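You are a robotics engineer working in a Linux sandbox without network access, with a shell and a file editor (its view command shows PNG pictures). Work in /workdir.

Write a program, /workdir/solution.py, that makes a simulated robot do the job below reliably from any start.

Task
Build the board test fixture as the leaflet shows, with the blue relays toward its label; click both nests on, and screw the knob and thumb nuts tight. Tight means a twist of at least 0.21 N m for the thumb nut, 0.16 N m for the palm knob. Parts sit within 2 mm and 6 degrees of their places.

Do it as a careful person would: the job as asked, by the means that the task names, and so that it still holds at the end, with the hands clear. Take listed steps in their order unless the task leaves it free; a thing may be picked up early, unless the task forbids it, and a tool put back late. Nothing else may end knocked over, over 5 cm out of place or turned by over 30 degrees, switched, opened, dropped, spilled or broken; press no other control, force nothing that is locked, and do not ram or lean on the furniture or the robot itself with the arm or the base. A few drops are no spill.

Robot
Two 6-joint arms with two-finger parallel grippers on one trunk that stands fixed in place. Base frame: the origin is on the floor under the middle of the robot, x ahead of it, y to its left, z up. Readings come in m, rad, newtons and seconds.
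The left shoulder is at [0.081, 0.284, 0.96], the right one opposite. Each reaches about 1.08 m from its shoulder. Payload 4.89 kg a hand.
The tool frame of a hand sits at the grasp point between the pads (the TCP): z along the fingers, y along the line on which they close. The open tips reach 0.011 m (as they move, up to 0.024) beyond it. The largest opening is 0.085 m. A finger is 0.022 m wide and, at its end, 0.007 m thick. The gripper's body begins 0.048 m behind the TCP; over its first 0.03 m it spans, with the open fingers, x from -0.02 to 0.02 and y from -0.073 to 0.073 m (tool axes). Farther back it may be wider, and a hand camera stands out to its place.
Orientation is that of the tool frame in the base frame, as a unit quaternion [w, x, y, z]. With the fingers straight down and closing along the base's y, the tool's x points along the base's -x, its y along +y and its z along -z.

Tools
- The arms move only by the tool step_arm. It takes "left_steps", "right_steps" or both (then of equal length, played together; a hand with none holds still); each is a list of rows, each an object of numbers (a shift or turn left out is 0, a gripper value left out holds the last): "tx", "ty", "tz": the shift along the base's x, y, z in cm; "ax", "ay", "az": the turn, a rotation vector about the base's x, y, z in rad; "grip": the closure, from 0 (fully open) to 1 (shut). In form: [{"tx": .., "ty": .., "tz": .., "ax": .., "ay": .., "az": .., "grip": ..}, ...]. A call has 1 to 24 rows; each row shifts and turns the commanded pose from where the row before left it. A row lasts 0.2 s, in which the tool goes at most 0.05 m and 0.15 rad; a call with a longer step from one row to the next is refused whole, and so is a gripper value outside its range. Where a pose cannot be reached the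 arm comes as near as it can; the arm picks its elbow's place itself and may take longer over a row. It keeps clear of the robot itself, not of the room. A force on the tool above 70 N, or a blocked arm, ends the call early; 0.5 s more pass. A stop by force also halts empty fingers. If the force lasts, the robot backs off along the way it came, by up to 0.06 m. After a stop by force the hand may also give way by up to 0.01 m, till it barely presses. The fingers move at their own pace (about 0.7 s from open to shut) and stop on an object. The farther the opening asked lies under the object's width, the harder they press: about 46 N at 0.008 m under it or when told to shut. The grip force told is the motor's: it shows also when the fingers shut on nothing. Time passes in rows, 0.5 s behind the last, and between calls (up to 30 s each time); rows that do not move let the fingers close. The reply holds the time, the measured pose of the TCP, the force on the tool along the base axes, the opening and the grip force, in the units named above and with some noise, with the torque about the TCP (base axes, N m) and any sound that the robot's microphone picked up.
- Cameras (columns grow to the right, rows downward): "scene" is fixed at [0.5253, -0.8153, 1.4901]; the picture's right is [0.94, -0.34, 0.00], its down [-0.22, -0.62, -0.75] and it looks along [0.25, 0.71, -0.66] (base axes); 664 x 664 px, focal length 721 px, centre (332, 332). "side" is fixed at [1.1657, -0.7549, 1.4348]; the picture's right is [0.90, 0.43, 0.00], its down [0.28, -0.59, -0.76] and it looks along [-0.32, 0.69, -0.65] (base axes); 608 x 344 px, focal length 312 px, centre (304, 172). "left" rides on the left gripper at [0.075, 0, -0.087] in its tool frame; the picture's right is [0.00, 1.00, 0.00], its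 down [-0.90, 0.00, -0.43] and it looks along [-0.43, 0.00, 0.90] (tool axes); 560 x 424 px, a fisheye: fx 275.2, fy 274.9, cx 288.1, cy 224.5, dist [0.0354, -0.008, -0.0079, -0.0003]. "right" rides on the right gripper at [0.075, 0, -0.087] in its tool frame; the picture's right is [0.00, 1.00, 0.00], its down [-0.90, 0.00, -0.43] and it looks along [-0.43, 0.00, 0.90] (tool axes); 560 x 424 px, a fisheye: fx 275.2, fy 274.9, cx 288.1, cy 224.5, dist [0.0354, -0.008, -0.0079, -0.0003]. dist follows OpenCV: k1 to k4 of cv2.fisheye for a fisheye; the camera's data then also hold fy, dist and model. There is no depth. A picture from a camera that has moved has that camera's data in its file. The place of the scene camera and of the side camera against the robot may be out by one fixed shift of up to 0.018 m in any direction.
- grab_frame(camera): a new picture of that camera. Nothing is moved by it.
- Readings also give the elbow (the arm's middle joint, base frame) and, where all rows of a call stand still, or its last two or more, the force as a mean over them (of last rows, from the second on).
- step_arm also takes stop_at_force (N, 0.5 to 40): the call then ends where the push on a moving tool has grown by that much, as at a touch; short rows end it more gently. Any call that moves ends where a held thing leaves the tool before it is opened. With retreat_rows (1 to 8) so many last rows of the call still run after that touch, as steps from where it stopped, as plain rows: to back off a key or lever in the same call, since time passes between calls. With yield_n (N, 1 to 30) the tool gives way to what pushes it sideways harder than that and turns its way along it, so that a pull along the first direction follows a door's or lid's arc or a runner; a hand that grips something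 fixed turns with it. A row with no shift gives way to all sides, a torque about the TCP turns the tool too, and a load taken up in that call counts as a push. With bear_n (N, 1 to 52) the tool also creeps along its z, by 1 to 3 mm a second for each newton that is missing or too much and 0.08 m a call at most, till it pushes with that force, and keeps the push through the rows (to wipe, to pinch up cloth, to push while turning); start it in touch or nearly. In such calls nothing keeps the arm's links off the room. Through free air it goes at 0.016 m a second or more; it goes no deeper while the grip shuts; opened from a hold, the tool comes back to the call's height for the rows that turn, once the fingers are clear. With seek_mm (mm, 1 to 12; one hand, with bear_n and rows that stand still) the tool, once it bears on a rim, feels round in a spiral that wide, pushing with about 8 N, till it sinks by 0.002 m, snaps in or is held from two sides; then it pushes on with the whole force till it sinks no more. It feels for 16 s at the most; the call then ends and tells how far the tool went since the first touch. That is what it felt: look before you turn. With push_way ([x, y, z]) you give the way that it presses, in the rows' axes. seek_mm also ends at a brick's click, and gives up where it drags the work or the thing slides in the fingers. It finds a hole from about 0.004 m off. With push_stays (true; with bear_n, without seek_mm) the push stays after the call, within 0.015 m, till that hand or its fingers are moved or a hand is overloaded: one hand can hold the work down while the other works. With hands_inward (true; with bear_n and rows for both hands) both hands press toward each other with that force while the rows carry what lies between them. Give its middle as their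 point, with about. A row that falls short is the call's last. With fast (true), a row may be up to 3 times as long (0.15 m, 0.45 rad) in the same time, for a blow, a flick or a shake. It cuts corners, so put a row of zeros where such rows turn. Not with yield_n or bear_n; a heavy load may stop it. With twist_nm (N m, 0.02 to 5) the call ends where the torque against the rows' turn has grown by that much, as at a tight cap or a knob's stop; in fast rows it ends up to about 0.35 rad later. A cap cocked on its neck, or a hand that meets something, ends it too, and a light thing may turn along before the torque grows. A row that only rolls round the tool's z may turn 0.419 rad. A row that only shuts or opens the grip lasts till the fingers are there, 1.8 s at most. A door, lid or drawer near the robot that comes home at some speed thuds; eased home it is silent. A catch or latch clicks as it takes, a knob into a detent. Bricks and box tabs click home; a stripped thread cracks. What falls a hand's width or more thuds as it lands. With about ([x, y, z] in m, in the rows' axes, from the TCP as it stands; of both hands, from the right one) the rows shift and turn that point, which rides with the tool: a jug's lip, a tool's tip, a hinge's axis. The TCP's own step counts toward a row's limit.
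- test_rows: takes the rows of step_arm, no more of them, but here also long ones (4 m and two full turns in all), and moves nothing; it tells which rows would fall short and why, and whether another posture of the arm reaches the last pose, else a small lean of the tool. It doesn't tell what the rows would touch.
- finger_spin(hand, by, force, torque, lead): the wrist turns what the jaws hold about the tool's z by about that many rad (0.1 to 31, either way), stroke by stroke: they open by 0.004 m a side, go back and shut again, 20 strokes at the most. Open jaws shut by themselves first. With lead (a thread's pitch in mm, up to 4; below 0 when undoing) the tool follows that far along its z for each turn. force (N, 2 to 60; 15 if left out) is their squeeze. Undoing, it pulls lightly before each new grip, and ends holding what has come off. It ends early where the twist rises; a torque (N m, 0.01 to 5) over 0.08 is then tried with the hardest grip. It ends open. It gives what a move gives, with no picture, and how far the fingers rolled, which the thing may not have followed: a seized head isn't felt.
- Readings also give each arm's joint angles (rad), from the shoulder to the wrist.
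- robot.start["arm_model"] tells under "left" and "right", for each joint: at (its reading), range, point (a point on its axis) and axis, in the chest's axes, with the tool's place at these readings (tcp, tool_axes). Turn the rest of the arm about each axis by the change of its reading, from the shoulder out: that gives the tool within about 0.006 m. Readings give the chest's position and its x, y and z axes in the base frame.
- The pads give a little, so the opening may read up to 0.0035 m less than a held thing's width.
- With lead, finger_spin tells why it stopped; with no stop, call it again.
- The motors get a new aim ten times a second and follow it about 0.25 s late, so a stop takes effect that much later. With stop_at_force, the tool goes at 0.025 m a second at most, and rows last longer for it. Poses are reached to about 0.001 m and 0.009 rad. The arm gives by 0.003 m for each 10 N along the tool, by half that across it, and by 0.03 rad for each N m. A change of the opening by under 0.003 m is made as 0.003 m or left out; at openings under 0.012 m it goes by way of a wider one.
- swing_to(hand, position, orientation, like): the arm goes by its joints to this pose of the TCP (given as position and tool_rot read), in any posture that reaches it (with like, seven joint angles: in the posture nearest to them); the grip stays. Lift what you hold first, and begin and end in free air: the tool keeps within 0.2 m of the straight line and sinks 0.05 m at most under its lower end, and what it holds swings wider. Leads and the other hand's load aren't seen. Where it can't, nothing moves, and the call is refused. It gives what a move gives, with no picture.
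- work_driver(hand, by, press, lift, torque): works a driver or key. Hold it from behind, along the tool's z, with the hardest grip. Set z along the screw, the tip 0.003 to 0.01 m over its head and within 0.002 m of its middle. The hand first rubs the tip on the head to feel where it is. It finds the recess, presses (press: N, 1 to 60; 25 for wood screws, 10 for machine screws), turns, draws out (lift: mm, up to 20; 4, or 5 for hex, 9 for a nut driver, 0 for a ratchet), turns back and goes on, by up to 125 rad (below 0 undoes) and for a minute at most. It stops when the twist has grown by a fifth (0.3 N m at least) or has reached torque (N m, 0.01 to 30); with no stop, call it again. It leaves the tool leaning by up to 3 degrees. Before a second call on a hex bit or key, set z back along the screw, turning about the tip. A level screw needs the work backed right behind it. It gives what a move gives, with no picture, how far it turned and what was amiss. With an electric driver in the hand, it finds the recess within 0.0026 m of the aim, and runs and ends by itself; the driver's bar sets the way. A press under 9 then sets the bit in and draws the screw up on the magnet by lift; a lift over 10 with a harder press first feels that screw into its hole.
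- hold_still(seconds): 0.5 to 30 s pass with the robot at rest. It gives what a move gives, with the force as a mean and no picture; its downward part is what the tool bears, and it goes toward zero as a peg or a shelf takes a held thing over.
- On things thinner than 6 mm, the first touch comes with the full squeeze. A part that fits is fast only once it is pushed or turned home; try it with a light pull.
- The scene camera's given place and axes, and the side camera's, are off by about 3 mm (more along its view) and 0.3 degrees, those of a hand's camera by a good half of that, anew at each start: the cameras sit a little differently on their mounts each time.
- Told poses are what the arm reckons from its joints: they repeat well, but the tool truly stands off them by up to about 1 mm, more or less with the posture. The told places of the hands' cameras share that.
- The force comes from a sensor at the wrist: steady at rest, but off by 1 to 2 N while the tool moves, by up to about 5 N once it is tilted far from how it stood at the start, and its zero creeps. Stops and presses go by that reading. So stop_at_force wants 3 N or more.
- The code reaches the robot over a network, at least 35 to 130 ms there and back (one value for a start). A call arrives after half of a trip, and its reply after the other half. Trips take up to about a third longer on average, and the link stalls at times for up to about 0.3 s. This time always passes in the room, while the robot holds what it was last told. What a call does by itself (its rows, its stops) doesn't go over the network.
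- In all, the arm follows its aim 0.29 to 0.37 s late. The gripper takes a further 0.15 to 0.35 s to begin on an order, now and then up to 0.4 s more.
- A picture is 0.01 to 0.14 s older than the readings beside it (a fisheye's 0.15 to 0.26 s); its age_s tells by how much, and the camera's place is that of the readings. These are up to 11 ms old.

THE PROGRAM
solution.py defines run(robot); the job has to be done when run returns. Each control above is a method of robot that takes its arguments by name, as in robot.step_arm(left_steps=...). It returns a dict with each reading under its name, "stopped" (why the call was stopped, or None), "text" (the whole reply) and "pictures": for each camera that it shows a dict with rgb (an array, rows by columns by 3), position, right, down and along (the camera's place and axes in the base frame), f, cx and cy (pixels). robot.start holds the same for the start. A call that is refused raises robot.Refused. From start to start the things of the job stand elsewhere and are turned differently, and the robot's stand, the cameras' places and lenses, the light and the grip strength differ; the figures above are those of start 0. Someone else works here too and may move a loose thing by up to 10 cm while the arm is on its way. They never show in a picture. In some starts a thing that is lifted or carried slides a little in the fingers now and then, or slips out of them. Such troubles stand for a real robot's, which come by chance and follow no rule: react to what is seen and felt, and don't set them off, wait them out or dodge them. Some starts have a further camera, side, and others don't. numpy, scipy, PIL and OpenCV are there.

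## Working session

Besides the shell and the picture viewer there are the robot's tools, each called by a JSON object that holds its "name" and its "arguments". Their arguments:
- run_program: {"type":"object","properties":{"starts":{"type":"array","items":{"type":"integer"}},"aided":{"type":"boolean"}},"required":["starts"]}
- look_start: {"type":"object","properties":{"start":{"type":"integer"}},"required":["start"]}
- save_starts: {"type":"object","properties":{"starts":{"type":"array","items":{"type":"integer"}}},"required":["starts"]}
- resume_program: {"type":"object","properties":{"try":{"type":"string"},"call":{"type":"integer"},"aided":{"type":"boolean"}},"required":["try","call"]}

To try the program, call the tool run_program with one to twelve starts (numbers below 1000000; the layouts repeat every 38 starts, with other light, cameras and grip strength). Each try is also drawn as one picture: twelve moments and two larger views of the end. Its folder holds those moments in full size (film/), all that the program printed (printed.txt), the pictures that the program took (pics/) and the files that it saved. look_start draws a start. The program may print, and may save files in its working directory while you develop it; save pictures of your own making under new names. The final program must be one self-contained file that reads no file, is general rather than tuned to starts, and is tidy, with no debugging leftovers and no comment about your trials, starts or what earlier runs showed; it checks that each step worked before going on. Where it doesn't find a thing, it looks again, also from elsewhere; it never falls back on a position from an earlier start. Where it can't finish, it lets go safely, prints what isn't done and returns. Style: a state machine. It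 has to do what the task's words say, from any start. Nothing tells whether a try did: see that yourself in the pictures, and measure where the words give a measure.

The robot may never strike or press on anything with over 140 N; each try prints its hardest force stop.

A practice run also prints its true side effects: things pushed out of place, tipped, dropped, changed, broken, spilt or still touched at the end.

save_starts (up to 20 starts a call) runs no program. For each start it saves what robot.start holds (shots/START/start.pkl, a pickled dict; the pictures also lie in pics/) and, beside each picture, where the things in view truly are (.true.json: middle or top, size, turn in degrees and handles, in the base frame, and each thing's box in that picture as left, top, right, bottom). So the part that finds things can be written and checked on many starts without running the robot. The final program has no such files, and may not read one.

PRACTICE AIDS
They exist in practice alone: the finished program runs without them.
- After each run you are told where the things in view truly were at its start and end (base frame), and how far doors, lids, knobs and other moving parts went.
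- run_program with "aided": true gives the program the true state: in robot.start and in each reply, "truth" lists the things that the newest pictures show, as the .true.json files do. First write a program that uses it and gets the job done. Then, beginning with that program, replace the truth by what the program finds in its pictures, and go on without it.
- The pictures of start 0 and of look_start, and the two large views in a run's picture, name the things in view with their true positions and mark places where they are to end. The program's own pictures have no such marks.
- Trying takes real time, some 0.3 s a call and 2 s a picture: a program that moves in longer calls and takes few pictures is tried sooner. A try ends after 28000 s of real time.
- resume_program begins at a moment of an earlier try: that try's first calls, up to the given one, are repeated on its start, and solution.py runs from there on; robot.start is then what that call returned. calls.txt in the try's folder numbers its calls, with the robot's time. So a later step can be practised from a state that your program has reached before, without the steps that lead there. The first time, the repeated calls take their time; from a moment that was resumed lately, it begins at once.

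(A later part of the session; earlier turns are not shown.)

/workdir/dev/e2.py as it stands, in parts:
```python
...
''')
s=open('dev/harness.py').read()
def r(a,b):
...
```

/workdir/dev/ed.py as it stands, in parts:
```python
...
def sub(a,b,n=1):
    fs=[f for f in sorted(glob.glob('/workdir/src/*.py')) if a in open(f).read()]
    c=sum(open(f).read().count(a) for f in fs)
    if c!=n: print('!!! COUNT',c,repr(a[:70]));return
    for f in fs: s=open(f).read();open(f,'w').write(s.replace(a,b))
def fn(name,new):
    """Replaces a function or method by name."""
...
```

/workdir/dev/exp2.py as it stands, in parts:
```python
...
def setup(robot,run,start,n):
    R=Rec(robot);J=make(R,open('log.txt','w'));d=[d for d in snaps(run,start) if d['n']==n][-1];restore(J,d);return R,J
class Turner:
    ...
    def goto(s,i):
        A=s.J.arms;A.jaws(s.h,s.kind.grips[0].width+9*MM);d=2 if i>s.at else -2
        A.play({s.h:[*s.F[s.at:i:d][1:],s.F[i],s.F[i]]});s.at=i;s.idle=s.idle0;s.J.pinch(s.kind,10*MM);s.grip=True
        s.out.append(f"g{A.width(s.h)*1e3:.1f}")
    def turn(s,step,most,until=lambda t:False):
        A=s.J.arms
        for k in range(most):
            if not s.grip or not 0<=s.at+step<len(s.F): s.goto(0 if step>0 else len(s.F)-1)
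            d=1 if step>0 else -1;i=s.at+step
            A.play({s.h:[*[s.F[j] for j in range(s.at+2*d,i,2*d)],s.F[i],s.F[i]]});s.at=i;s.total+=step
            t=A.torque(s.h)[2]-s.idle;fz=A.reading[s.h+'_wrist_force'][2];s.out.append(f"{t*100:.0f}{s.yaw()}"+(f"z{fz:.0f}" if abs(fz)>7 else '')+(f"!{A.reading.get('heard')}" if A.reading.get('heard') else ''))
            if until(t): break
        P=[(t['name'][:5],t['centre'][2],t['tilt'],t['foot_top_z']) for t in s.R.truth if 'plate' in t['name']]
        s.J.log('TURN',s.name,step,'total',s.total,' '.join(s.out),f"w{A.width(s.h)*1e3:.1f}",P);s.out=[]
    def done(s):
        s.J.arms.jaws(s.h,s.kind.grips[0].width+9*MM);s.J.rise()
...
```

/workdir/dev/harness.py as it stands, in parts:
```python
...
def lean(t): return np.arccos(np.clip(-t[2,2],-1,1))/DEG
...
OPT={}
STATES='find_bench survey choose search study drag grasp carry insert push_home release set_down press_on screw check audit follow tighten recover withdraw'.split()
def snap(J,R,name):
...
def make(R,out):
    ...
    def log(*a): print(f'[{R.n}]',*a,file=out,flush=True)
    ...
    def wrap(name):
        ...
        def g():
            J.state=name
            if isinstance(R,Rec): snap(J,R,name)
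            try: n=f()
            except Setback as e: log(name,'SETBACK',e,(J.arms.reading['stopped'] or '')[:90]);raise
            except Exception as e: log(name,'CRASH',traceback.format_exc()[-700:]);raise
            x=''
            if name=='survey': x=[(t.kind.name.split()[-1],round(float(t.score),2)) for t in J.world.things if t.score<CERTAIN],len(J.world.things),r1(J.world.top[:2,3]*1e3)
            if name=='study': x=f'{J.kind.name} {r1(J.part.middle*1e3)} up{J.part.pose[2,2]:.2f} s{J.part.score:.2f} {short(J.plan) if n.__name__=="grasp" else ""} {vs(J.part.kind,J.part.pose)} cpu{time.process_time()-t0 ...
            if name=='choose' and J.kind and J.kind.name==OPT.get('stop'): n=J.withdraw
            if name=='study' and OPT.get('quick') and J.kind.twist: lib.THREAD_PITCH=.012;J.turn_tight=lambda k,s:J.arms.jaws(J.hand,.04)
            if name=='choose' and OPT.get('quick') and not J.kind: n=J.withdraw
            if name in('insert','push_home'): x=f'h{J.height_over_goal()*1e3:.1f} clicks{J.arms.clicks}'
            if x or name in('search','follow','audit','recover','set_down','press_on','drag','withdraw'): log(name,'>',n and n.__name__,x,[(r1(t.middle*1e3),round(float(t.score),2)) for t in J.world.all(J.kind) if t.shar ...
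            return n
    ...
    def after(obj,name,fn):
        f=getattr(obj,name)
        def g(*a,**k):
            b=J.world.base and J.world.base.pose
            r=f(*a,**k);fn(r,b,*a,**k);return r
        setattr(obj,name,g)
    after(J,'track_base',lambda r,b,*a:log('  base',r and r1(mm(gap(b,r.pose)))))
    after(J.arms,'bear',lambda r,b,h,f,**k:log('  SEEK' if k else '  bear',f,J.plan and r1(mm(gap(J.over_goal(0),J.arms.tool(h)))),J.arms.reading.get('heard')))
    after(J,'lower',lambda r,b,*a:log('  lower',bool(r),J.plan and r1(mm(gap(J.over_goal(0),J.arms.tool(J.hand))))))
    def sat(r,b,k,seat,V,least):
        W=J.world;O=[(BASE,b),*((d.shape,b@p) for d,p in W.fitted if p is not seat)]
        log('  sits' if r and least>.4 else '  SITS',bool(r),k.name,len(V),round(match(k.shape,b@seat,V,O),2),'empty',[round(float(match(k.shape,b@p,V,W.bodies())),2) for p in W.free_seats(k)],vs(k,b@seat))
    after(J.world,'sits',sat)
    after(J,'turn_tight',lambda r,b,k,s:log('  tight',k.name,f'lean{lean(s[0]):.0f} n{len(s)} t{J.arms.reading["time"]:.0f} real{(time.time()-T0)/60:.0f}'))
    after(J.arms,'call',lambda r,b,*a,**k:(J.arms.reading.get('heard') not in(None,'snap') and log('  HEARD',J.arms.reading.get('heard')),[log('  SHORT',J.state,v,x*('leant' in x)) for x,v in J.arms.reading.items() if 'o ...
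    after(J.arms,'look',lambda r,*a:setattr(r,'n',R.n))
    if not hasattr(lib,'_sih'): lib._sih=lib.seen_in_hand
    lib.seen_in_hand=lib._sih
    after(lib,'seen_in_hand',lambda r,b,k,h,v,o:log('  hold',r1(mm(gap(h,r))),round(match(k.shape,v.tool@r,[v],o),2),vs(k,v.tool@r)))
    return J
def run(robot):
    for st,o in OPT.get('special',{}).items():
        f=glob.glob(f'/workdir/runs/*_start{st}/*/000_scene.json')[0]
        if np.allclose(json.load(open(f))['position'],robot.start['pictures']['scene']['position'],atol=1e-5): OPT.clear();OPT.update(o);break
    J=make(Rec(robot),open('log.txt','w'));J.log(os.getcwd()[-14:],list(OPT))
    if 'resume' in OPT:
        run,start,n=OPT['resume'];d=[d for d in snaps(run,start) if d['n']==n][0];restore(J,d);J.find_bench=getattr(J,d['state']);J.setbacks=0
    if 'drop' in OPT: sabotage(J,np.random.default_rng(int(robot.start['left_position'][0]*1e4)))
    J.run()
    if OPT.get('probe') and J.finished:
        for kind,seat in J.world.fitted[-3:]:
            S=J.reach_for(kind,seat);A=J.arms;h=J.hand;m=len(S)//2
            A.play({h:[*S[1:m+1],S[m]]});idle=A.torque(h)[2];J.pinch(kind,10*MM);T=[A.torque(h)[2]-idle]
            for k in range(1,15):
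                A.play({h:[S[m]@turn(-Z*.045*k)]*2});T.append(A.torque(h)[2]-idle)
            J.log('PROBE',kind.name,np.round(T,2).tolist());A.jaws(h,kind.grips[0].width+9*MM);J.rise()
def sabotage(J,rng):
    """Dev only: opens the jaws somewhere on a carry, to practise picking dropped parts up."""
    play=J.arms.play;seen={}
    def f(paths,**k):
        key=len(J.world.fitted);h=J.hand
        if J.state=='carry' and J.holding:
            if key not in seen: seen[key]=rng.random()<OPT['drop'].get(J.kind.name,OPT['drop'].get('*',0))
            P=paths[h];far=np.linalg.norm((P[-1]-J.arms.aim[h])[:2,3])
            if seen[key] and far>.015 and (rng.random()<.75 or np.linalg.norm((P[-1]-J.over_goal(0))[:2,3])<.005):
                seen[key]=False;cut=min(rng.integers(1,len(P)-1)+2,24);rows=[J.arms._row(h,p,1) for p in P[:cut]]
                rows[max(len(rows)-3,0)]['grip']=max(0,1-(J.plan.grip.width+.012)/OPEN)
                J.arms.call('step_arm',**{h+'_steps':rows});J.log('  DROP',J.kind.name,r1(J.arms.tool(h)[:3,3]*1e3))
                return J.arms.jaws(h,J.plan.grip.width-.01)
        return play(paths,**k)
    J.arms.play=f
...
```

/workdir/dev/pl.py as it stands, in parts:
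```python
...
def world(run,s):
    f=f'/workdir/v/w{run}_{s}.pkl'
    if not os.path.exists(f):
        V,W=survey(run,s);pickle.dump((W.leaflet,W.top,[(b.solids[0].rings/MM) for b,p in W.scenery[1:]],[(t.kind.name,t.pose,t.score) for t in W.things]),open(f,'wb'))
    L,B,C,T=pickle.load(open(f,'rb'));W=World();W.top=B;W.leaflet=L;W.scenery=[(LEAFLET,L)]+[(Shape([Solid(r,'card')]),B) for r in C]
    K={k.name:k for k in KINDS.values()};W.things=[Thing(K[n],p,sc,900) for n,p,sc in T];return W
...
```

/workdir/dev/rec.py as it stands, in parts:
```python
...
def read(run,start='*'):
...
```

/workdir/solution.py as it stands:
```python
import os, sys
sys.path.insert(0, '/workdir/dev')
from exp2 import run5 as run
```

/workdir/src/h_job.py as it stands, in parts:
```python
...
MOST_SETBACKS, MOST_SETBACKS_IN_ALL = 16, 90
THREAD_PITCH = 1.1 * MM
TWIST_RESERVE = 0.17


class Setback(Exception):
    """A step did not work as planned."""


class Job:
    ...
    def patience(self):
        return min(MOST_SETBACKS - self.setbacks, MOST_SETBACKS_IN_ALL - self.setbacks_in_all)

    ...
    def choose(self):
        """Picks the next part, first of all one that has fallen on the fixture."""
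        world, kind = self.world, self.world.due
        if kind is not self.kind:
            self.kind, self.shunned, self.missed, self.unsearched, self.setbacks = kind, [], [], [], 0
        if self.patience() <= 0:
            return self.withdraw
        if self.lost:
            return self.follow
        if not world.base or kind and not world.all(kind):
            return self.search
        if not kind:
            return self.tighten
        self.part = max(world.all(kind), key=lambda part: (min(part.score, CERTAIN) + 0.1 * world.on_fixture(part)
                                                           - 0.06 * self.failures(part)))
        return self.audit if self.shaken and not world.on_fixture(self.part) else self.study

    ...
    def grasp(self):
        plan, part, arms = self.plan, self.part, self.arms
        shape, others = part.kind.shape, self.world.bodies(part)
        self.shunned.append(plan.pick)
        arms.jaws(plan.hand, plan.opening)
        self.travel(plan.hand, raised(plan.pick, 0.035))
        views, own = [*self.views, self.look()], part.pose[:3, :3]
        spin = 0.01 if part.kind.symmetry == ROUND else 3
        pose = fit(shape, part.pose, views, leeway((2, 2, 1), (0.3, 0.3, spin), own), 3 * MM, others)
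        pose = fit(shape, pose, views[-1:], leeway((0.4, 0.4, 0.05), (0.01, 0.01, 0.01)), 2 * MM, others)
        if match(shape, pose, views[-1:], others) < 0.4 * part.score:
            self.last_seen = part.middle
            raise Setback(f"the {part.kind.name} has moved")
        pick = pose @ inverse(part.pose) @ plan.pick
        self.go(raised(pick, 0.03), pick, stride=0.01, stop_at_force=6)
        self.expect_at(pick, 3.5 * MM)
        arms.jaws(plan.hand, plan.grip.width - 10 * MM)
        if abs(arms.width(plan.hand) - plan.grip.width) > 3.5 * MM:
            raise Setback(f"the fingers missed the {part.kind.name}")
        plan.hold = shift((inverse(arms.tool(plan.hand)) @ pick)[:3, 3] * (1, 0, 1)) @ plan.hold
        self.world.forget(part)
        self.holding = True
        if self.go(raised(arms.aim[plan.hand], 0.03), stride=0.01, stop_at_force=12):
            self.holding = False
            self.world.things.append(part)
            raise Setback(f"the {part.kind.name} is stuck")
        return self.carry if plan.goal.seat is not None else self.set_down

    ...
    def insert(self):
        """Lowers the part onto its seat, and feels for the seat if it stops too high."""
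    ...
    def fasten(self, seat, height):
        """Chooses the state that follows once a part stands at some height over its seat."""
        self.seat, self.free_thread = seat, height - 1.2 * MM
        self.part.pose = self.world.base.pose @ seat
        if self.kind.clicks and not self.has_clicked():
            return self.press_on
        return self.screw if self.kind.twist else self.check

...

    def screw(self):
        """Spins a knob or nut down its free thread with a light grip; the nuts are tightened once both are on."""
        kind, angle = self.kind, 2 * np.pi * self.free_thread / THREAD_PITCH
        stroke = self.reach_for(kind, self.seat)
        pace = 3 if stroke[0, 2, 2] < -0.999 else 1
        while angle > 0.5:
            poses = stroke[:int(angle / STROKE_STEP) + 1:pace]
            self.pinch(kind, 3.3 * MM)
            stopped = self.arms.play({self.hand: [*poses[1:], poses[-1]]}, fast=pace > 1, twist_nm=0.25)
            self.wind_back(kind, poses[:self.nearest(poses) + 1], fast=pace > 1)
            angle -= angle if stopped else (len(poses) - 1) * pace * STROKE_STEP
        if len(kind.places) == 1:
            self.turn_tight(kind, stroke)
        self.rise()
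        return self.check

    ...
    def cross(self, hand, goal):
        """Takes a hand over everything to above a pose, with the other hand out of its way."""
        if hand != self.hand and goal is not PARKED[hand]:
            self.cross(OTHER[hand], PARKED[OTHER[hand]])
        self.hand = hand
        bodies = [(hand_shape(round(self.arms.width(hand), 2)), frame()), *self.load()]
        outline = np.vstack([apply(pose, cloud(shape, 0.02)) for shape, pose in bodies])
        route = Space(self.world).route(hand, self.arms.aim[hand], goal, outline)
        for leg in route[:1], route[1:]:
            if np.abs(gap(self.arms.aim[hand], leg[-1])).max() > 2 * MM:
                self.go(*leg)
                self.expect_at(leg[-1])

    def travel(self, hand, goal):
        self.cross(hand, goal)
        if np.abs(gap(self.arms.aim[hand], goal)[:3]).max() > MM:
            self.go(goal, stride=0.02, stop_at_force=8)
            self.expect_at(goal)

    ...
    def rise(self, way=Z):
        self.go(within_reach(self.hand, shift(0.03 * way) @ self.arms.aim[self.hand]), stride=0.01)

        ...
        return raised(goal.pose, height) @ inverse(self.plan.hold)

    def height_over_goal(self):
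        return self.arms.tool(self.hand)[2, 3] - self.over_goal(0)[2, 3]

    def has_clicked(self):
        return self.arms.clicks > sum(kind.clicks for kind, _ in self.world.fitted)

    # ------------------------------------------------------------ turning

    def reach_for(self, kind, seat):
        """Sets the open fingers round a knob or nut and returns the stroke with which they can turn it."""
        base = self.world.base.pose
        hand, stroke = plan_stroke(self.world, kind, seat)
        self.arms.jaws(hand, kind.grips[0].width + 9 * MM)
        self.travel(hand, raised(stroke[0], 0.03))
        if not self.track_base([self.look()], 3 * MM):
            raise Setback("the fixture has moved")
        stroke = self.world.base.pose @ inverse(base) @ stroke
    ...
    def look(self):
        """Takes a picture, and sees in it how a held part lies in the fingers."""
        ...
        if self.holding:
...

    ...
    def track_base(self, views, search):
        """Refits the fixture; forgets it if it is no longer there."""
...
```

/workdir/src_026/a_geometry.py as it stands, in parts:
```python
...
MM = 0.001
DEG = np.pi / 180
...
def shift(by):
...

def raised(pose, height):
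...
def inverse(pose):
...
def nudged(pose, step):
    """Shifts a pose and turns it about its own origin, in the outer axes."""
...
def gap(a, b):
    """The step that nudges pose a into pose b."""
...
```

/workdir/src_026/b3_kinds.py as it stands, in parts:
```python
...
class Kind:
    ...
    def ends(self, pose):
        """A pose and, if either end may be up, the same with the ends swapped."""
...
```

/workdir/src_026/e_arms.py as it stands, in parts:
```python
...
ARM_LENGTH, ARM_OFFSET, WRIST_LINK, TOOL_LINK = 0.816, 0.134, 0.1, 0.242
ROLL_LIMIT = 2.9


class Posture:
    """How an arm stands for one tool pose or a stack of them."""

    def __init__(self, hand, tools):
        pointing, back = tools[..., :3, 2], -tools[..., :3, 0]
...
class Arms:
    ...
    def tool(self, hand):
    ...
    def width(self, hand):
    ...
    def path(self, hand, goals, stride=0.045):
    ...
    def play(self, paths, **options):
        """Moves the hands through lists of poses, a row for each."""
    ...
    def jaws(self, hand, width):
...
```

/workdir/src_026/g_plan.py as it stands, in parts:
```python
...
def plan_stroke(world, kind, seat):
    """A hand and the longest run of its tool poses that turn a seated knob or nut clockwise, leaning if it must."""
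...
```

```bash
cd /workdir && cat runs/032_start116/log.txt | sed 's/\[(.probe.*(.press//'
```

```text
[7]   base [-0.4, -1.3, -0.7, 0.1, -0.0, -0.2]
[36] TURN A -40 total -240 g26.1 -2@-3<30,38,45> g27.7 -2@158<31,38,46> g26.9 -1@-47<31,39,46> g27.7 -1@114<32,39,47> g26.9 0@-92<32,40,47> g27.7 -2@68<33,40,48> w27.7 ', 0.83, 0, [0.821, 0.84])]
[45]   base [0.2, 1.2, 0.0, 0.1, -0.1, 0.3]
[52] TURN B 10 total 30 g27.7 3@93<29,37,44> 2@53 3@13<29,36,44> w27.7 ', 0.831, 0, [0.821, 0.84])]
[86] TURN B 2 total 90 2@5 7@-4 4@-11 9@-20 6@-28z7 7@-36 7@-43z8 10@-52z8 15@-58z9 15@-59z9 11@-60z8 7@-61z7 12@-62z7 22@-69 26@-77 25@-84 24@-92 28@-99 35@-107 34@-114<28,36,44> 34@-121 39@-126 39@-130 38@-133 35@-134 g28.1 25@-136 21@-137 4@-139<29,36,44> 30@-139 56@-144<28,36,44> w26.5 ', 0.832, 1, [0.82, 0.843])]
[89] TURN B -1 total 87 2@-143 -6@-140 -13@-136 w26.1 ', 0.832, 2, [0.82, 0.844])]
[105] TURN B -2 total 63 -23@-128 -24@-120 -22@-112 g26.5 -15@-109<29,37,44> -18@-101z12 -13@-93<29,37,45>z17 -8@-85z22 -8@-77z25 -2@-69z26 -4@-60<29,37,46>z26 -4@-52<29,37,45>z25 1@-44z23 w25.7 ', 0.832, 2, [0.821, 0.844])]
[127] TURN B 2 total 99 14@-52z23 10@-60z22 13@-68z20 12@-76<29,36,44>z18 10@-84z15 10@-92z12 9@-100<28,36,43>z8 8@-108 16@-115<28,36,44> g27.3 13@-116 20@-123 21@-130 24@-138<28,36,43> 26@-146 32@-153 33@-160 36@-167 41@-170 w27.3 ', 0.832, 2, [0.82, 0.844])]
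[134]   base [0.9, 0.6, 0.4, -0.0, 0.1, 0.7]
[176] TURN A 10 total 260 g27.3 7@29<33,40,48> 3@-20 4@-61<32,40,48> 5@-101<32,40,47> 7@-141 7@179 8@138<32,39,47>z7 g26.5 6@-118<32,40,47> 7@-158 0@163 7@123<32,39,47> 7@83 5@43 13@3<31,39,47> g27.3 3@-27<31,39,46> 6@-67 7@-107 4@-147<31,38,46> 8@173 4@133 7@93 g27.3 1@62<30,38,45> 9@22 7@-18 11@-57 14@-97<30,37,45> w26.1 ', 0.831, 1, [0.82, 0.841])]
[220] TURN A 2 total 340 11@-105 13@-113 14@-121z-7 12@-129z-7 14@-137z-8 11@-145z-10 14@-153z-11 13@-161z-9 13@-169z-12 15@-177z-12 9@175z-11 14@167z-11 13@159z-11 18@151<29,37,45>z-13 g26.1 22@143 16@135 15@127<29,37,44> 14@119 18@111 14@103 14@95 19@87 15@79 15@71 18@62<29,37,45> 17@55<30,37,45> 19@47 21@39<29,37,44> 17@31 25@22 24@14 23@6<29,37,45>z-8 20@-2<29,37,44>z-7 22@-10<29,37,45>z-8 26@-18<29,37,44>z-8 29@-26<29,36,44>z-10 27@-34z-9 21@-42z-11 27@-50<29,37,45>z-10 29@-58<29,37,44>z-10 w26.1 ', 0.831, 0, [0.82, 0.841])]
[225] TURN A -1 total 335 -19@-56<29,36,44>z-13 -28@-52<30,37,45>z-15 -21@-48<30,38,46>z-18 -18@-44<30,37,45>z-18 -19@-40<29,37,45>z-17 w25.7 ', 0.831, 1, [0.82, 0.841])]
```

```bash
cd /workdir && python3 - <<'E'
s=open('dev/exp2.py').read()
s=s.replace("A.play({s.h:[*[s.F[j] for j in range(s.at+2*d,i,2*d)],s.F[i],s.F[i]]})","s.off=s.off+np.array(A.reading[s.h+'_wrist_force'])*(.07e-3,.07e-3,.15e-3);A.play({s.h:[shift(s.off)@p for p in [*[s.F[j] for j in range(s.at+2*d,i,2*d)],s.F[i],s.F[i]]]})")
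s=s.replace("s.idle=s.idle0;","s.idle=s.idle0;s.off=0;")
s+='''
def run6(robot):
    R,J=setup(robot,27,116,601)
    hard=lambda t:t>.42
    B=Turner(R,J,-1);B.turn(6,12,lambda t:t>.09);B.turn(2,50,lambda t:t>.36);B.done()
    A=Turner(R,J,-2);A.turn(10,5);A.turn(2,30,hard);A.turn(-2,3);A.done()
    B=Turner(R,J,-1);B.turn(-2,20);B.turn(-6,3);B.done()
    A=Turner(R,J,-2);A.turn(2,20,hard);A.turn(-6,4);A.turn(2,30,hard);A.turn(-20,5);A.turn(20,4);A.turn(2,30,hard);A.done()
    B=Turner(R,J,-1);B.turn(2,40,hard);B.turn(-1,5);B.done()
'''
open('dev/exp2.py','w').write(s)
E
sed -i 's/run5/run6/' solution.py
```

```text
(no output)
```

{"name": "resume_program", "arguments": {"try": "027_start116", "call": 601, "aided": true}}

```text
start 116: the program ran to its end; ended at 1506 s after 212 calls; force stops 0; side effects: none; picture: runs/033_start116/film.png
truly, at the start (base frame, m): fixture base middle [0.758, -0.072, 0.791], turned -109.0 degrees; relay board middle [0.548, -0.367, 0.753], turned -156.0 degrees; brass pillar middle [0.565, 0.285, 0.76], turned -174.0 degrees; brass pillar middle [0.624, 0.279, 0.751], turned -150.0 degrees; brass pillar middle [0.89, 0.136, 0.76], turned -60.0 degrees; brass pillar middle [0.839, 0.358, 0.76], turned 51.0 degrees; probe plate middle [0.784, -0.31, 0.764], turned -96.0 degrees; press plate middle [0.694, -0.3, 0.769], turned -96.0 degrees; probe block middle [0.873, -0.023, 0.749], turned -52.0 degrees; spring sleeve middle [0.557, 0.389, 0.755], turned 97.0 degrees; presser pin middle [0.87, 0.314, 0.756], turned -89.0 degrees; probe block middle [0.641, 0.165, 0.749], turned 144.0 degrees; spring sleeve middle [0.578, 0.085, 0.755], turned 152.0 degrees; presser pin middle [0.792, 0.084, 0.756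], turned -179.0 degrees; board nest middle [0.625, 0.273, 0.745], turned -125.0 degrees; thumb nut middle [0.651, -0.457, 0.747], turned -36.0 degrees
truly, at the end (base frame, m): fixture base middle [0.757, -0.072, 0.791], turned -108.0 degrees; relay board middle [0.758, -0.072, 0.768], turned -108.0 degrees; brass pillar middle [0.792, -0.028, 0.77], turned 116.0 degrees; brass pillar middle [0.759, -0.127, 0.77], turned -64.0 degrees; brass pillar middle [0.756, -0.016, 0.77], turned -34.0 degrees; brass pillar middle [0.723, -0.115, 0.77], turned -3.0 degrees; probe plate middle [0.758, -0.071, 0.787], turned -108.0 degrees; press plate middle [0.758, -0.071, 0.83], turned -108.0 degrees; probe block middle [0.75, -0.096, 0.79], turned 72.0 degrees; spring sleeve middle [0.734, -0.142, 0.805], turned 36.0 degrees; presser pin middle [0.749, -0.096, 0.823], turned -160.0 degrees; probe block middle [0.766, -0.046, 0.79], turned -108.0 degrees; presser pin middle [0.766, -0.047, 0.823], turned -176.0 degrees; board nest middle [0.766, -0.047, 0.796], turned -108.0 degrees; thumb nut middle [0.781, -0.001, 0.836], turned 0.0 degrees; board nest middle [0.749, -0.096, 0.796], turned 72.0 degrees
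```

```bash
cd /workdir && grep TURN runs/033_start116/log.txt | sed 's/\[(.probe.*(.press//; s/<[0-9,]*>//g'
```

```text
[14] TURN B 6 total 42 g27.7 2@109 0@85 1@61 2@37 4@13 5@-11 13@-36 w27.7 ', 0.831, 0, [0.821, 0.841])]
[24] TURN B 2 total 62 17@-44 19@-52 20@-59 26@-68 29@-74 30@-76 20@-76 3@-76 19@-77 38@-84 w26.1 ', 0.831, 0, [0.82, 0.841])]
[44] TURN A 10 total 50 g26.1 5@157 5@117 4@78 6@37 8@-3 w26.1 ', 0.83, 0, [0.821, 0.84])]
[54] TURN A 2 total 70 9@-11 5@-19 6@-27 11@-35 11@-43 6@-51 11@-59 13@-67 14@-75 73@-76 w26.9 ', 0.83, 0, [0.821, 0.84])]
[57] TURN A -2 total 64 -14@-75 -11@-67 -13@-59 w26.1 ', 0.83, 0, [0.821, 0.84])]
[90] TURN B -2 total -40 g27.7 -45@-83 -27@-83 -10@-83 -2@-83 -68@-82 -52@-82 -39@-81 -26@-81 -3@-81 -21@-81 -63@-78 -51@-77 -43@-77 -23@-76z-8 -17@-75z-7 2@-75 -62@-74 -53@-66 -42@-58 -39@-50 w26.5 ', 0.83, 0, [0.821, 0.84])]
[93] TURN B -6 total -58 -28@-26 -15@-1z7 -10@24z8 w26.1 ', 0.83, 0, [0.821, 0.84])]
[110] TURN A 2 total 12 g28.1 10@-65 9@-72 34@-75 15@-75 -6@-75 78@-75 w26.5 ', 0.83, 0, [0.821, 0.84])]
[118] TURN A -6 total -12 -6@-55 -3@-30 g26.5 -1@-7 -2@17 w26.1 ', 0.83, 0, [0.821, 0.84])]
[134] TURN A 2 total 12 4@9 3@1 2@-7 -2@-15 3@-23 -1@-31 g25.7 6@-39 8@-47 7@-55 11@-63 5@-71 84@-75 w26.5 ', 0.83, 0, [0.821, 0.84])]
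[147] TURN A -20 total -88 g26.5 -1@3 -4@84 -1@164 g27.7 1@-117 2@-37 w27.7 ', 0.83, 0, [0.821, 0.84])]
[155] TURN A 20 total -8 2@-117 2@162 g27.7 2@82 4@2 w27.7 ', 0.83, 0, [0.821, 0.84])]
[189] TURN A 2 total 52 7@-7 2@-14 4@-23 6@-31 8@-39 8@-47 9@-55 10@-63 10@-71 11@-79 12@-87 10@-95 12@-103 15@-111 19@-120 19@-127 19@-136 20@-144 13@-152 g27.7 26@-159 25@-167 25@-175 30@177 34@169 36@161 38@154 35@153 23@153 1@153 33@152 w26.1 ', 0.83, 0, [0.82, 0.84])]
[205] TURN B 2 total 12 g26.5 11@20 18@12 27@5 32@-3 38@-10 46@-18 w26.1 ', 0.83, 0, [0.82, 0.84])]
[210] TURN B -1 total 7 -27@-16 -13@-11 -21@-8 -20@-3 -23@0 w26.1 ', 0.83, 0, [0.82, 0.84])]
```

```bash
cd /workdir
cat dev/ed.py; grep -n "STROKE_STEP" src/*.py | head; cat dev/build.py; grep -n "glob\|src" dev/lib.py | head
```

```text
import glob
def sub(a,b,n=1):
    fs=[f for f in sorted(glob.glob('/workdir/src/*.py')) if a in open(f).read()]
    c=sum(open(f).read().count(a) for f in fs)
    if c!=n: print('!!! COUNT',c,repr(a[:70]));return
    for f in fs: s=open(f).read();open(f,'w').write(s.replace(a,b))
def fn(name,new):
    """Replaces a function or method by name."""
    import ast
    hits=[]
    for f in sorted(glob.glob('/workdir/src/*.py')):
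        s=open(f).read();T=ast.parse(s)
        for top in T.body:
            for n in [top]+(top.body if isinstance(top,ast.ClassDef) else []):
                if isinstance(n,(ast.FunctionDef,ast.ClassDef)) and name in(n.name,f'{top.name}.{n.name}'): hits.append((f,s,n))
    if len(hits)!=1: print('!!! HITS',len(hits),name);return
    f,s,n=hits[0];L=s.split('\n');a=min([n.lineno]+[d.lineno for d in n.decorator_list])-1
    L[a:n.end_lineno+(0 if new else 1 if n.col_offset else 2)]=new.strip('\n').split('\n') if new else []
    open(f,'w').write('\n'.join(L))
src/g_plan.py:8:STROKE_STEP = 0.14
src/g_plan.py:226:    clockwise = np.array([turn(-Z * angle) for angle in np.arange(0, 13, STROKE_STEP)])
src/h_job.py:267:            poses = stroke[:int(angle / STROKE_STEP) + 1:pace]
src/h_job.py:271:            angle -= angle if stopped else (len(poses) - 1) * pace * STROKE_STEP
src/h_job.py:429:        for _ in range(int(60 / (len(stroke) * STROKE_STEP)) + 1):
import glob
open('/workdir/solution.py','w').write(''.join(open(f).read() for f in sorted(glob.glob('/workdir/src/*.py'))))
1:import glob,pickle,json,time,sys
3:for _f in sorted(glob.glob('/workdir/'+os.environ.get('SRC','src')+'/*.py')): exec(compile(open(_f).read(),_f,'exec'))
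58:    d=folder(run,start);F={int(os.path.basename(f).split('_')[0]):f for f in glob.glob(d+'/pics/*.png')+glob.glob(d+'/keep/*.png') if '/000_' not in f}
```

```bash
cd /workdir && cat > src/g_turning.py <<'E'


# ---------------------------------------------------------------- turning a knob or nut

FINE_STEP = STROKE_STEP / 2
LEAD_PER_RAD = 1.1 * MM / (2 * np.pi)
GIVE_PER_NEWTON = np.array([0.07, 0.07, 0.15]) * MM
TWIST_RESERVE = 0.24


class Turning:
    """A hand at a knob or nut, which it turns either way along a stroke, taking a new grip where that ends."""

    def __init__(self, arms, hand, kind, stroke):
        self.arms, self.hand, self.kind, self.width = arms, hand, kind, kind.grips[0].width
        fine = [nudged(a, gap(a, b) * share) for a, b in zip(stroke, stroke[1:]) for share in (0, 0.5)]
        self.poses = np.array([raised(pose, (len(fine) - k) * FINE_STEP * LEAD_PER_RAD) for k, pose in enumerate(fine)])
        self.at = self.turned = 0
        self.idle, self.give = None, np.zeros(3)

    def spin(self, depth):
        """Runs the part down a length of free thread, fast and with a light grip."""
        goal, pace = self.turned + int(depth / LEAD_PER_RAD / FINE_STEP), 6 if self.poses[0, 2, 2] < -0.999 else 2
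        while goal - self.turned > 6 and not self.turn(goal - self.turned, pace, 3.3 * MM, twist_nm=0.25):
            pass
        self.open()

    def drive(self, twist):
        """Turns on, in small steps wherever the thread resists, until the wrist feels about that twist at rest."""
        wary, farthest = 6, self.turned + 60 / FINE_STEP
        while self.turned < farthest:
            stopped = self.turn(1) if wary else self.turn(20, twist_nm=0.15)
            if self.twist() >= twist:
                return
            straining = abs(self.twist()) > 0.2
            wary = 9 if stopped or straining else max(wary - 1, 0)
            twist -= 0.001 * straining
        raise Setback(f"the {self.kind.name} does not tighten")

    def ease(self, angle):
        """Turns back by an angle, counted from where the part is no longer tight."""
        start, farthest = self.turned, self.turned - 20 / FINE_STEP
        while self.turned > max(start - angle / FINE_STEP, farthest):
            self.turn(-8)
            start = self.turned if abs(self.twist()) > 0.25 else start

    def tighten(self):
        """Tightens the part and tells whether it took its due twist to turn it back a little on the way."""
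        self.drive(self.kind.twist + TWIST_RESERVE)
        for _ in range(8):
            if self.twist() > -self.kind.twist:
                self.turn(-1)
        held = self.twist() <= -self.kind.twist
        self.drive(self.kind.twist + TWIST_RESERVE)
        return held

    def twist(self):
        return (self.arms.wrench(self.hand) - self.idle)[5]

    def turn(self, steps, pace=2, squeeze=10 * MM, **options):
        """Turns by up to some fine steps, giving way to what pushes the hand, and tells whether it was stopped."""
        first, last = (0, len(self.poses) - 1)[::np.sign(steps)]
        if abs(last - self.at) < min(abs(steps), 3):
            self.open()
            self.roll(first, pace)
            if np.abs(gap(self.poses[first], self.arms.tool(self.hand))[:3]).max() > MM:
                self.roll(first)
            self.arms.expect_at(self.hand, self.poses[first], 2.5 * MM)
        if self.idle is None:
            self.pinch(squeeze)
        start, push = self.at, (self.arms.wrench(self.hand) - self.idle)[:3]
        self.give = np.clip(self.give + push * GIVE_PER_NEWTON, -2 * MM, 2 * MM)
        stopped = self.roll(np.clip(start + steps, 0, len(self.poses) - 1), pace, **options)
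        self.turned += (self.at - start) or np.sign(steps)
        return stopped

    def roll(self, to, pace=2, **options):
        way = pace if to > self.at else -pace
        poses = shift(self.give) @ self.poses[[*range(self.at + way, to, way), to, to]]
        stopped = self.arms.play({self.hand: poses}, fast=pace > 2, **options)
        behind = Posture(self.hand, self.poses).roll - Posture(self.hand, self.arms.tool(self.hand)).roll
        self.at = np.abs(behind).argmin() if stopped else to
        return stopped

    def pinch(self, squeeze):
        self.idle = self.arms.wrench(self.hand)
        self.arms.jaws(self.hand, self.width - squeeze)
        if self.arms.width(self.hand) < self.width - 4.5 * MM:
            raise Setback(f"the fingers missed the {self.kind.name}")

    def open(self):
        if self.idle is not None:
            self.arms.jaws(self.hand, self.width + 9 * MM)
        self.idle, self.give = None, np.zeros(3)
E
cp -r src src_027 && rm src_027/g_turning.py
cd dev && python3 - <<'E'
from ed import *
sub('''THREAD_PITCH = 1.1 * MM
TWIST_RESERVE = 0.17


class Setback(Exception):
    """A step did not work as planned."""
''','''SNUG_TWIST, EASED, SLACK = 0.2, 2.2, 7.0
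''')
sub('''ROLL_LIMIT = 2.9

''','''ROLL_LIMIT = 2.9


class Setback(Exception):
    """A step did not work as planned."""

''')
fn('Arms.torque','''
    def wrench(self, hand):
        return np.r_[self.reading[hand + "_wrist_force"], self.reading[hand + "_wrist_torque"]]

    def expect_at(self, hand, tool, tolerance=6 * MM):
        off = gap(tool, self.tool(hand))
        if np.linalg.norm(off[:3]) > tolerance or np.linalg.norm(off[3:]) > 3 * DEG:
            raise Setback(f"the {hand} hand was held up")
''')
for f in 'expect_at pinch wind_back nearest turn_tight'.split(): fn('Job.'+f,'')
sub('self.expect_at(pick, 3.5 * MM)','arms.expect_at(plan.hand, pick, 3.5 * MM)')
sub('self.expect_at(leg[-1])','self.arms.expect_at(hand, leg[-1])')
sub('self.expect_at(goal)','self.arms.expect_at(hand, goal)')
sub('''    # ------------------------------------------------------------ turning

''','')
fn('Job.reach_for','''
    @contextmanager
    def turning(self, kind, seat):
        """Sets the open fingers round a knob or nut, and takes them off it afterwards."""
        base = self.world.base.pose
        hand, stroke = plan_stroke(self.world, kind, seat)
        self.arms.jaws(hand, kind.grips[0].width + 9 * MM)
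        self.travel(hand, raised(stroke[0], 0.03))
        if not self.track_base([self.look()], 3 * MM):
            raise Setback("the fixture has moved")
        turning = Turning(self.arms, hand, kind, self.world.base.pose @ inverse(base) @ stroke)
        self.go(raised(turning.poses[0], 0.025), turning.poses[0], stride=0.01, stop_at_force=6)
        self.arms.expect_at(hand, turning.poses[0], 2.5 * MM)
        yield turning
        turning.open()
        self.rise()
''')
fn('Job.screw','''
    def screw(self):
        """Spins a knob or nut down its free thread; the nuts are tightened once both are on."""
        with self.turning(self.kind, self.seat) as part:
            part.spin(self.free_thread)
            if len(self.kind.places) == 1 and not part.tighten():
                raise Setback(f"the {self.kind.name} does not stay tight")
        return self.check
''')
sub('height - 1.2 * MM','height - 1.4 * MM')
fn('Job.tighten','''
    def level(self):
        """Runs one nut down till it bears and eases it, so that the plates cannot tip far under the other one."""
        with self.turning(*self.world.fitted[-1]) as nut:
            nut.drive(SNUG_TWIST)
            nut.ease(EASED)
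        return self.tighten

    def tighten(self):
        """Tightens the other nut, and then each in turn, feeling whether it stays tight."""
        with self.turning(*self.world.fitted[-2]) as nut:
            nut.ease(EASED)
            nut.drive(nut.kind.twist + TWIST_RESERVE / 2)
        held = []
        for kind, seat in reversed(self.world.fitted[-2:]):
            with self.turning(kind, seat) as nut:
                held.append(nut.tighten())
        self.finished = all(held)
        self.setbacks += MOST_SETBACKS // 4
        return self.withdraw if self.finished or self.patience() <= 2 else self.slacken

    def slacken(self):
        """Frees nuts that have jammed before both were tight."""
        for kind, seat in self.world.fitted[-2:]:
            with self.turning(kind, seat) as nut:
                nut.ease(SLACK)
        return self.level
''')
sub('''        if not kind:
            return self.tighten''','''        if not kind:
            return self.level''')
s=open('harness.py').read()
s=s.replace("follow tighten recover","follow level tighten slacken recover")
s=s.replace("lib.THREAD_PITCH=.012;J.turn_tight=lambda k,s:J.arms.jaws(J.hand,.04)","Turning.spin=lambda s,d:s.turn(40,6,.0033);Turning.tighten=lambda s:True")
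s=s.replace("'drag','withdraw')","'drag','withdraw','slacken')")
a=s.index("    after(J,'turn_tight'");b=s.index("    after(J.arms,'call'")
s=s[:a]+'''    if not hasattr(Turning,'_turn'): Turning._turn,Turning._open=Turning.turn,Turning.open
    def tturn(T,steps,*a,**k):
        r=T._turn(steps,*a,**k);T.__dict__.setdefault('tr',[]).append(('' if steps==1 else '<' if steps==-1 else f'[{steps}{"!"*bool(r)}]')+f'{T.twist()*100:.0f}');J.T=lambda:T;return r
    Turning.turn=tturn
    def rose(r,b,*a):
        T=getattr(J,'T',lambda:None)()
        if T and not OPT.get('quick'): log('  turn',J.state,T.kind.name.split()[-1],f'L{lean(T.poses[0]):.0f} n{T.turned}',' '.join(T.tr[-18:]))
        J.T=lambda:None
    after(J,'rise',rose)
'''+s[b:]
a=s.index("            S=J.reach_for");b=s.index("def sabotage")
s=s[:a]+'''            J.state='PROBE'
            with J.turning(kind,seat) as T:
                for k in range(9):
                    T.turn(-1)
                    if T.twist()<-.45: break
                T.drive(.45)
'''+s[b:]
open('harness.py','w').write(s)
E
cd .. && sed -n 1,30p src/a_geometry.py
```

```text
"""Builds the board test fixture.

Every thing on the bench has a simple solid model. The hand cameras find the things by colour and
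then fit the models to the edges in their pictures. A height map of the bench serves to choose
hand, grip and lean for each part. The state machine, class Job, is at the end of the file.
"""
import itertools
from dataclasses import dataclass, replace
from functools import cached_property, lru_cache

import cv2
import numpy as np
from scipy.spatial.transform import Rotation

MM = 0.001
DEG = np.pi / 180
X, Y, Z = np.eye(3)
HANDS = ("left", "right")
BENCH, BENCH_HALVES = 0.74, np.array([0.64, 0.32])
UNTRACKED = "plain"


# ---------------------------------------------------------------- poses

def unit(v):
    return v / np.maximum(np.linalg.norm(v, axis=-1, keepdims=True), 1e-12)


def frame(rot=np.eye(3), at=(0, 0, 0)):
    pose = np.eye(4)
```

```bash
cd /workdir && sed -i 's/^import itertools$/import itertools\nfrom contextlib import contextmanager/' src/a_geometry.py && cp dev/stub.py solution.py && echo "OPT.update(resume=(27,116,601), probe=True)" >> solution.py && cat solution.py && python3 -c "
import sys;sys.path.insert(0,'dev');import harness"
```

```text
import os, sys
sys.path.insert(0, '/workdir/dev')
from harness import run, OPT
OPT.update(resume=(27,116,601), probe=True)
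```

{"name": "resume_program", "arguments": {"try": "027_start116", "call": 601, "aided": true}}

```text
start 116: the program ran to its end; ended at 1510 s after 201 calls; force stops 0; side effects: none; picture: runs/034_start116/film.png
truly, at the start (base frame, m): fixture base middle [0.758, -0.072, 0.791], turned -109.0 degrees; relay board middle [0.548, -0.367, 0.753], turned -156.0 degrees; brass pillar middle [0.565, 0.285, 0.76], turned -174.0 degrees; brass pillar middle [0.624, 0.279, 0.751], turned -150.0 degrees; brass pillar middle [0.89, 0.136, 0.76], turned -60.0 degrees; brass pillar middle [0.839, 0.358, 0.76], turned 51.0 degrees; probe plate middle [0.784, -0.31, 0.764], turned -96.0 degrees; press plate middle [0.694, -0.3, 0.769], turned -96.0 degrees; probe block middle [0.873, -0.023, 0.749], turned -52.0 degrees; spring sleeve middle [0.557, 0.389, 0.755], turned 97.0 degrees; presser pin middle [0.87, 0.314, 0.756], turned -89.0 degrees; probe block middle [0.641, 0.165, 0.749], turned 144.0 degrees; spring sleeve middle [0.578, 0.085, 0.755], turned 152.0 degrees; presser pin middle [0.792, 0.084, 0.756], turned -179.0 degrees; board nest middle [0.625, 0.273, 0.745], turned -125.0 degrees; thumb nut middle [0.651, -0.457, 0.747], turned -36.0 degrees
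truly, at the end (base frame, m): fixture base middle [0.759, -0.071, 0.791], turned -109.0 degrees; relay board middle [0.759, -0.071, 0.768], turned -109.0 degrees; brass pillar middle [0.76, -0.127, 0.77], turned -64.0 degrees; brass pillar middle [0.758, -0.016, 0.77], turned -34.0 degrees; brass pillar middle [0.724, -0.114, 0.77], turned -4.0 degrees; probe plate middle [0.759, -0.071, 0.787], turned -109.0 degrees; press plate middle [0.759, -0.071, 0.83], turned -109.0 degrees; spring sleeve middle [0.734, -0.141, 0.806], turned 35.0 degrees; presser pin middle [0.75, -0.096, 0.823], turned -161.0 degrees; spring sleeve middle [0.783, -0.002, 0.806], turned 147.0 degrees; presser pin middle [0.768, -0.047, 0.823], turned -177.0 degrees; board nest middle [0.767, -0.047, 0.797], turned -109.0 degrees; thumb nut middle [0.783, -0.001, 0.836], turned -18.0 degrees; board nest middle [0.75, -0.096, 0.797], turned 71.0 degrees; thumb nut middle [0.734, -0.141, 0.836], turned -146.0 degrees; palm knob middle [0.759, -0.071, 0.845], turned -18.0 degrees
The fixture is built.
```

```bash
cd /workdir && cat runs/034_start116/log.txt | cut -c1-250; cat runs/034_start116/printed.txt | tail -3
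```

```text
[0] s/034_start116 ['resume', 'probe']
[3]   base [-0.2, 0.0, 0.1, 0.0, -0.0, 0.0]
[24]   turn level nut L0 n14 1 2 2 2 2 1 [20]2 [20!]-12 15 13 20 17 24 [-8]-7 [-8]-5 [-8]-7 [-8]-4
[30]   base [0.0, -0.8, -0.8, 0.0, 0.0, -0.3]
[72]   turn tighten nut L0 n88 1 [20]4 [20]4 [20]3 [20]4 [20]8 [20!]-10 18 22 16 20 22 22 17 25 27 30 33
[79]   base [0.2, 1.3, -0.0, 0.2, -0.0, 0.3]
[105]   turn tighten nut L0 n24 5 6 [20!]-17 13 18 16 20 20 28 26 31 33 36 44 45 <-34 43 47
[109]   base [-0.2, -0.2, -0.0, 0.0, 0.0, -0.1]
[126]   turn tighten nut L0 n9 43 29 26 10 11 -8 -10 32 57 <-19 <-39 30 57
[127] withdraw > None  
[132]   base [0.1, -0.6, -0.4, -0.0, 0.1, -0.1]
[156]   turn PROBE knob L0 n0 <-31 <-31 <-25 <-15 <-15 <-7 <-5 <-4 <-3 3 5 7 13 16 23 25 27 51
[161]   base [-0.1, -0.2, -0.2, -0.1, -0.0, -0.0]
[173]   turn PROBE nut L0 n-4 <23 <-7 <-41 <-38 <-49 45
[179]   base [0.6, 1.2, 0.5, -0.0, -0.1, 0.1]
[201]   turn PROBE nut L0 n-2 <3 <-39 <-39 <-31 <-36 <-23 <-20 <-18 <-15 21 23 28 28 40 35 48
The fixture is built.
```

```bash
cd /workdir; cat dev/lg.py; for s in 152 161; do echo "== $s"; grep -v "^\[[0-9]*\]   \(base\|sits\)" runs/027_start$s/log.txt | awk -v pat="DROP" '{a[NR]=$0} END{for(i=1;i<=NR;i++)print a[i]}' > /tmp/l$s.txt; done; grep -n DROP /tmp/l152.txt /tmp/l161.txt
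```

```text
"""Condensed log: only what is unusual."""
import sys,glob,re,ast
import os;N=int(os.environ.get('N',30))
for a in sys.argv[1:]:
  run,st=(a.split(':')+['*'])[:2]
  for d in sorted(glob.glob(f'/workdir/runs/{int(run):03d}_start{st}')):
    n=int(d.split('start')[-1]);print('==',n,'layout',n%38);L=open(d+'/log.txt').read().splitlines();cur=None;out=[]
    for l in L:
        show=True;v=re.findall(r'\[(-?\d+\.\d+(?:, -?\d+\.\d+){5})\]',l);v=v and [abs(float(x)) for x in v[0].split(',')]
        if 'study > grasp' in l:
            cur=l;show=float(re.search(r' c(\d+\.\d)',l)[1])>4 or 'RELAY' in l or 'ERR' in l or 'up1.00' not in l or float(re.search(r' s(\d\.\d+)',l)[1])<.68
        elif '  hold' in l: show=max(v[:3])>1.5 or max(v[3:])>3 or 'ERR' in l
        elif '  base' in l: show=not v or max(v[:3])>2.2 or v[5]>1
        elif '  lower' in l: show='False' in l
        elif 'insert >' in l or 'push_home >' in l or '  bear' in l or ('  sits' in l and 'ERR' not in l) or 'slipped' in l and 'DROP' in ''.join(out[-2:]) or 'HEARD thud' in l or 'recover >' in l: show=False
        elif 'survey' in l: show='([], 2' not in l
        elif '  tight' in l or 'withdraw' in l or 'SITS True' in l or ('SITS False' in l and ' 1 0.' in l and 'ERR' not in l) or 'audit >' in l: show=False
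        if show:
            if cur and cur!=l: out.append(cur)
            cur=None;out.append(l)
    last=[l for l in L if 'real' in l][-1:]
    out=[re.sub(r' cpu\d+ t\d+ real\d+|study > |np.float64|stopped in row|; the commanded.*','',l)[:140] for l in out]
    print('\n'.join(out if len(out)<N else out[:N-6]+['...']+out[-4:]),'|',last and last[0][-24:])
== 152
== 161
/tmp/l152.txt:4:[41]   DROP relay board [774.4, -179.0, 828.8]
/tmp/l152.txt:26:[136]   DROP pillar [749.5, -45.0, 904.3]
/tmp/l152.txt:53:[264]   DROP probe block [683.9, 160.2, 834.7]
/tmp/l152.txt:186:[864]   DROP press plate [786.1, -48.5, 882.3]
/tmp/l152.txt:198:[908]   DROP presser pin [778.8, 17.0, 905.7]
/tmp/l152.txt:219:[1012]   DROP presser pin [801.0, -51.9, 906.9]
/tmp/l161.txt:16:[83]   DROP pillar [730.5, -120.4, 903.7]
/tmp/l161.txt:28:[141]   DROP pillar [626.7, -161.1, 904.3]
/tmp/l161.txt:46:[226]   DROP pillar [601.3, -108.5, 904.4]
```

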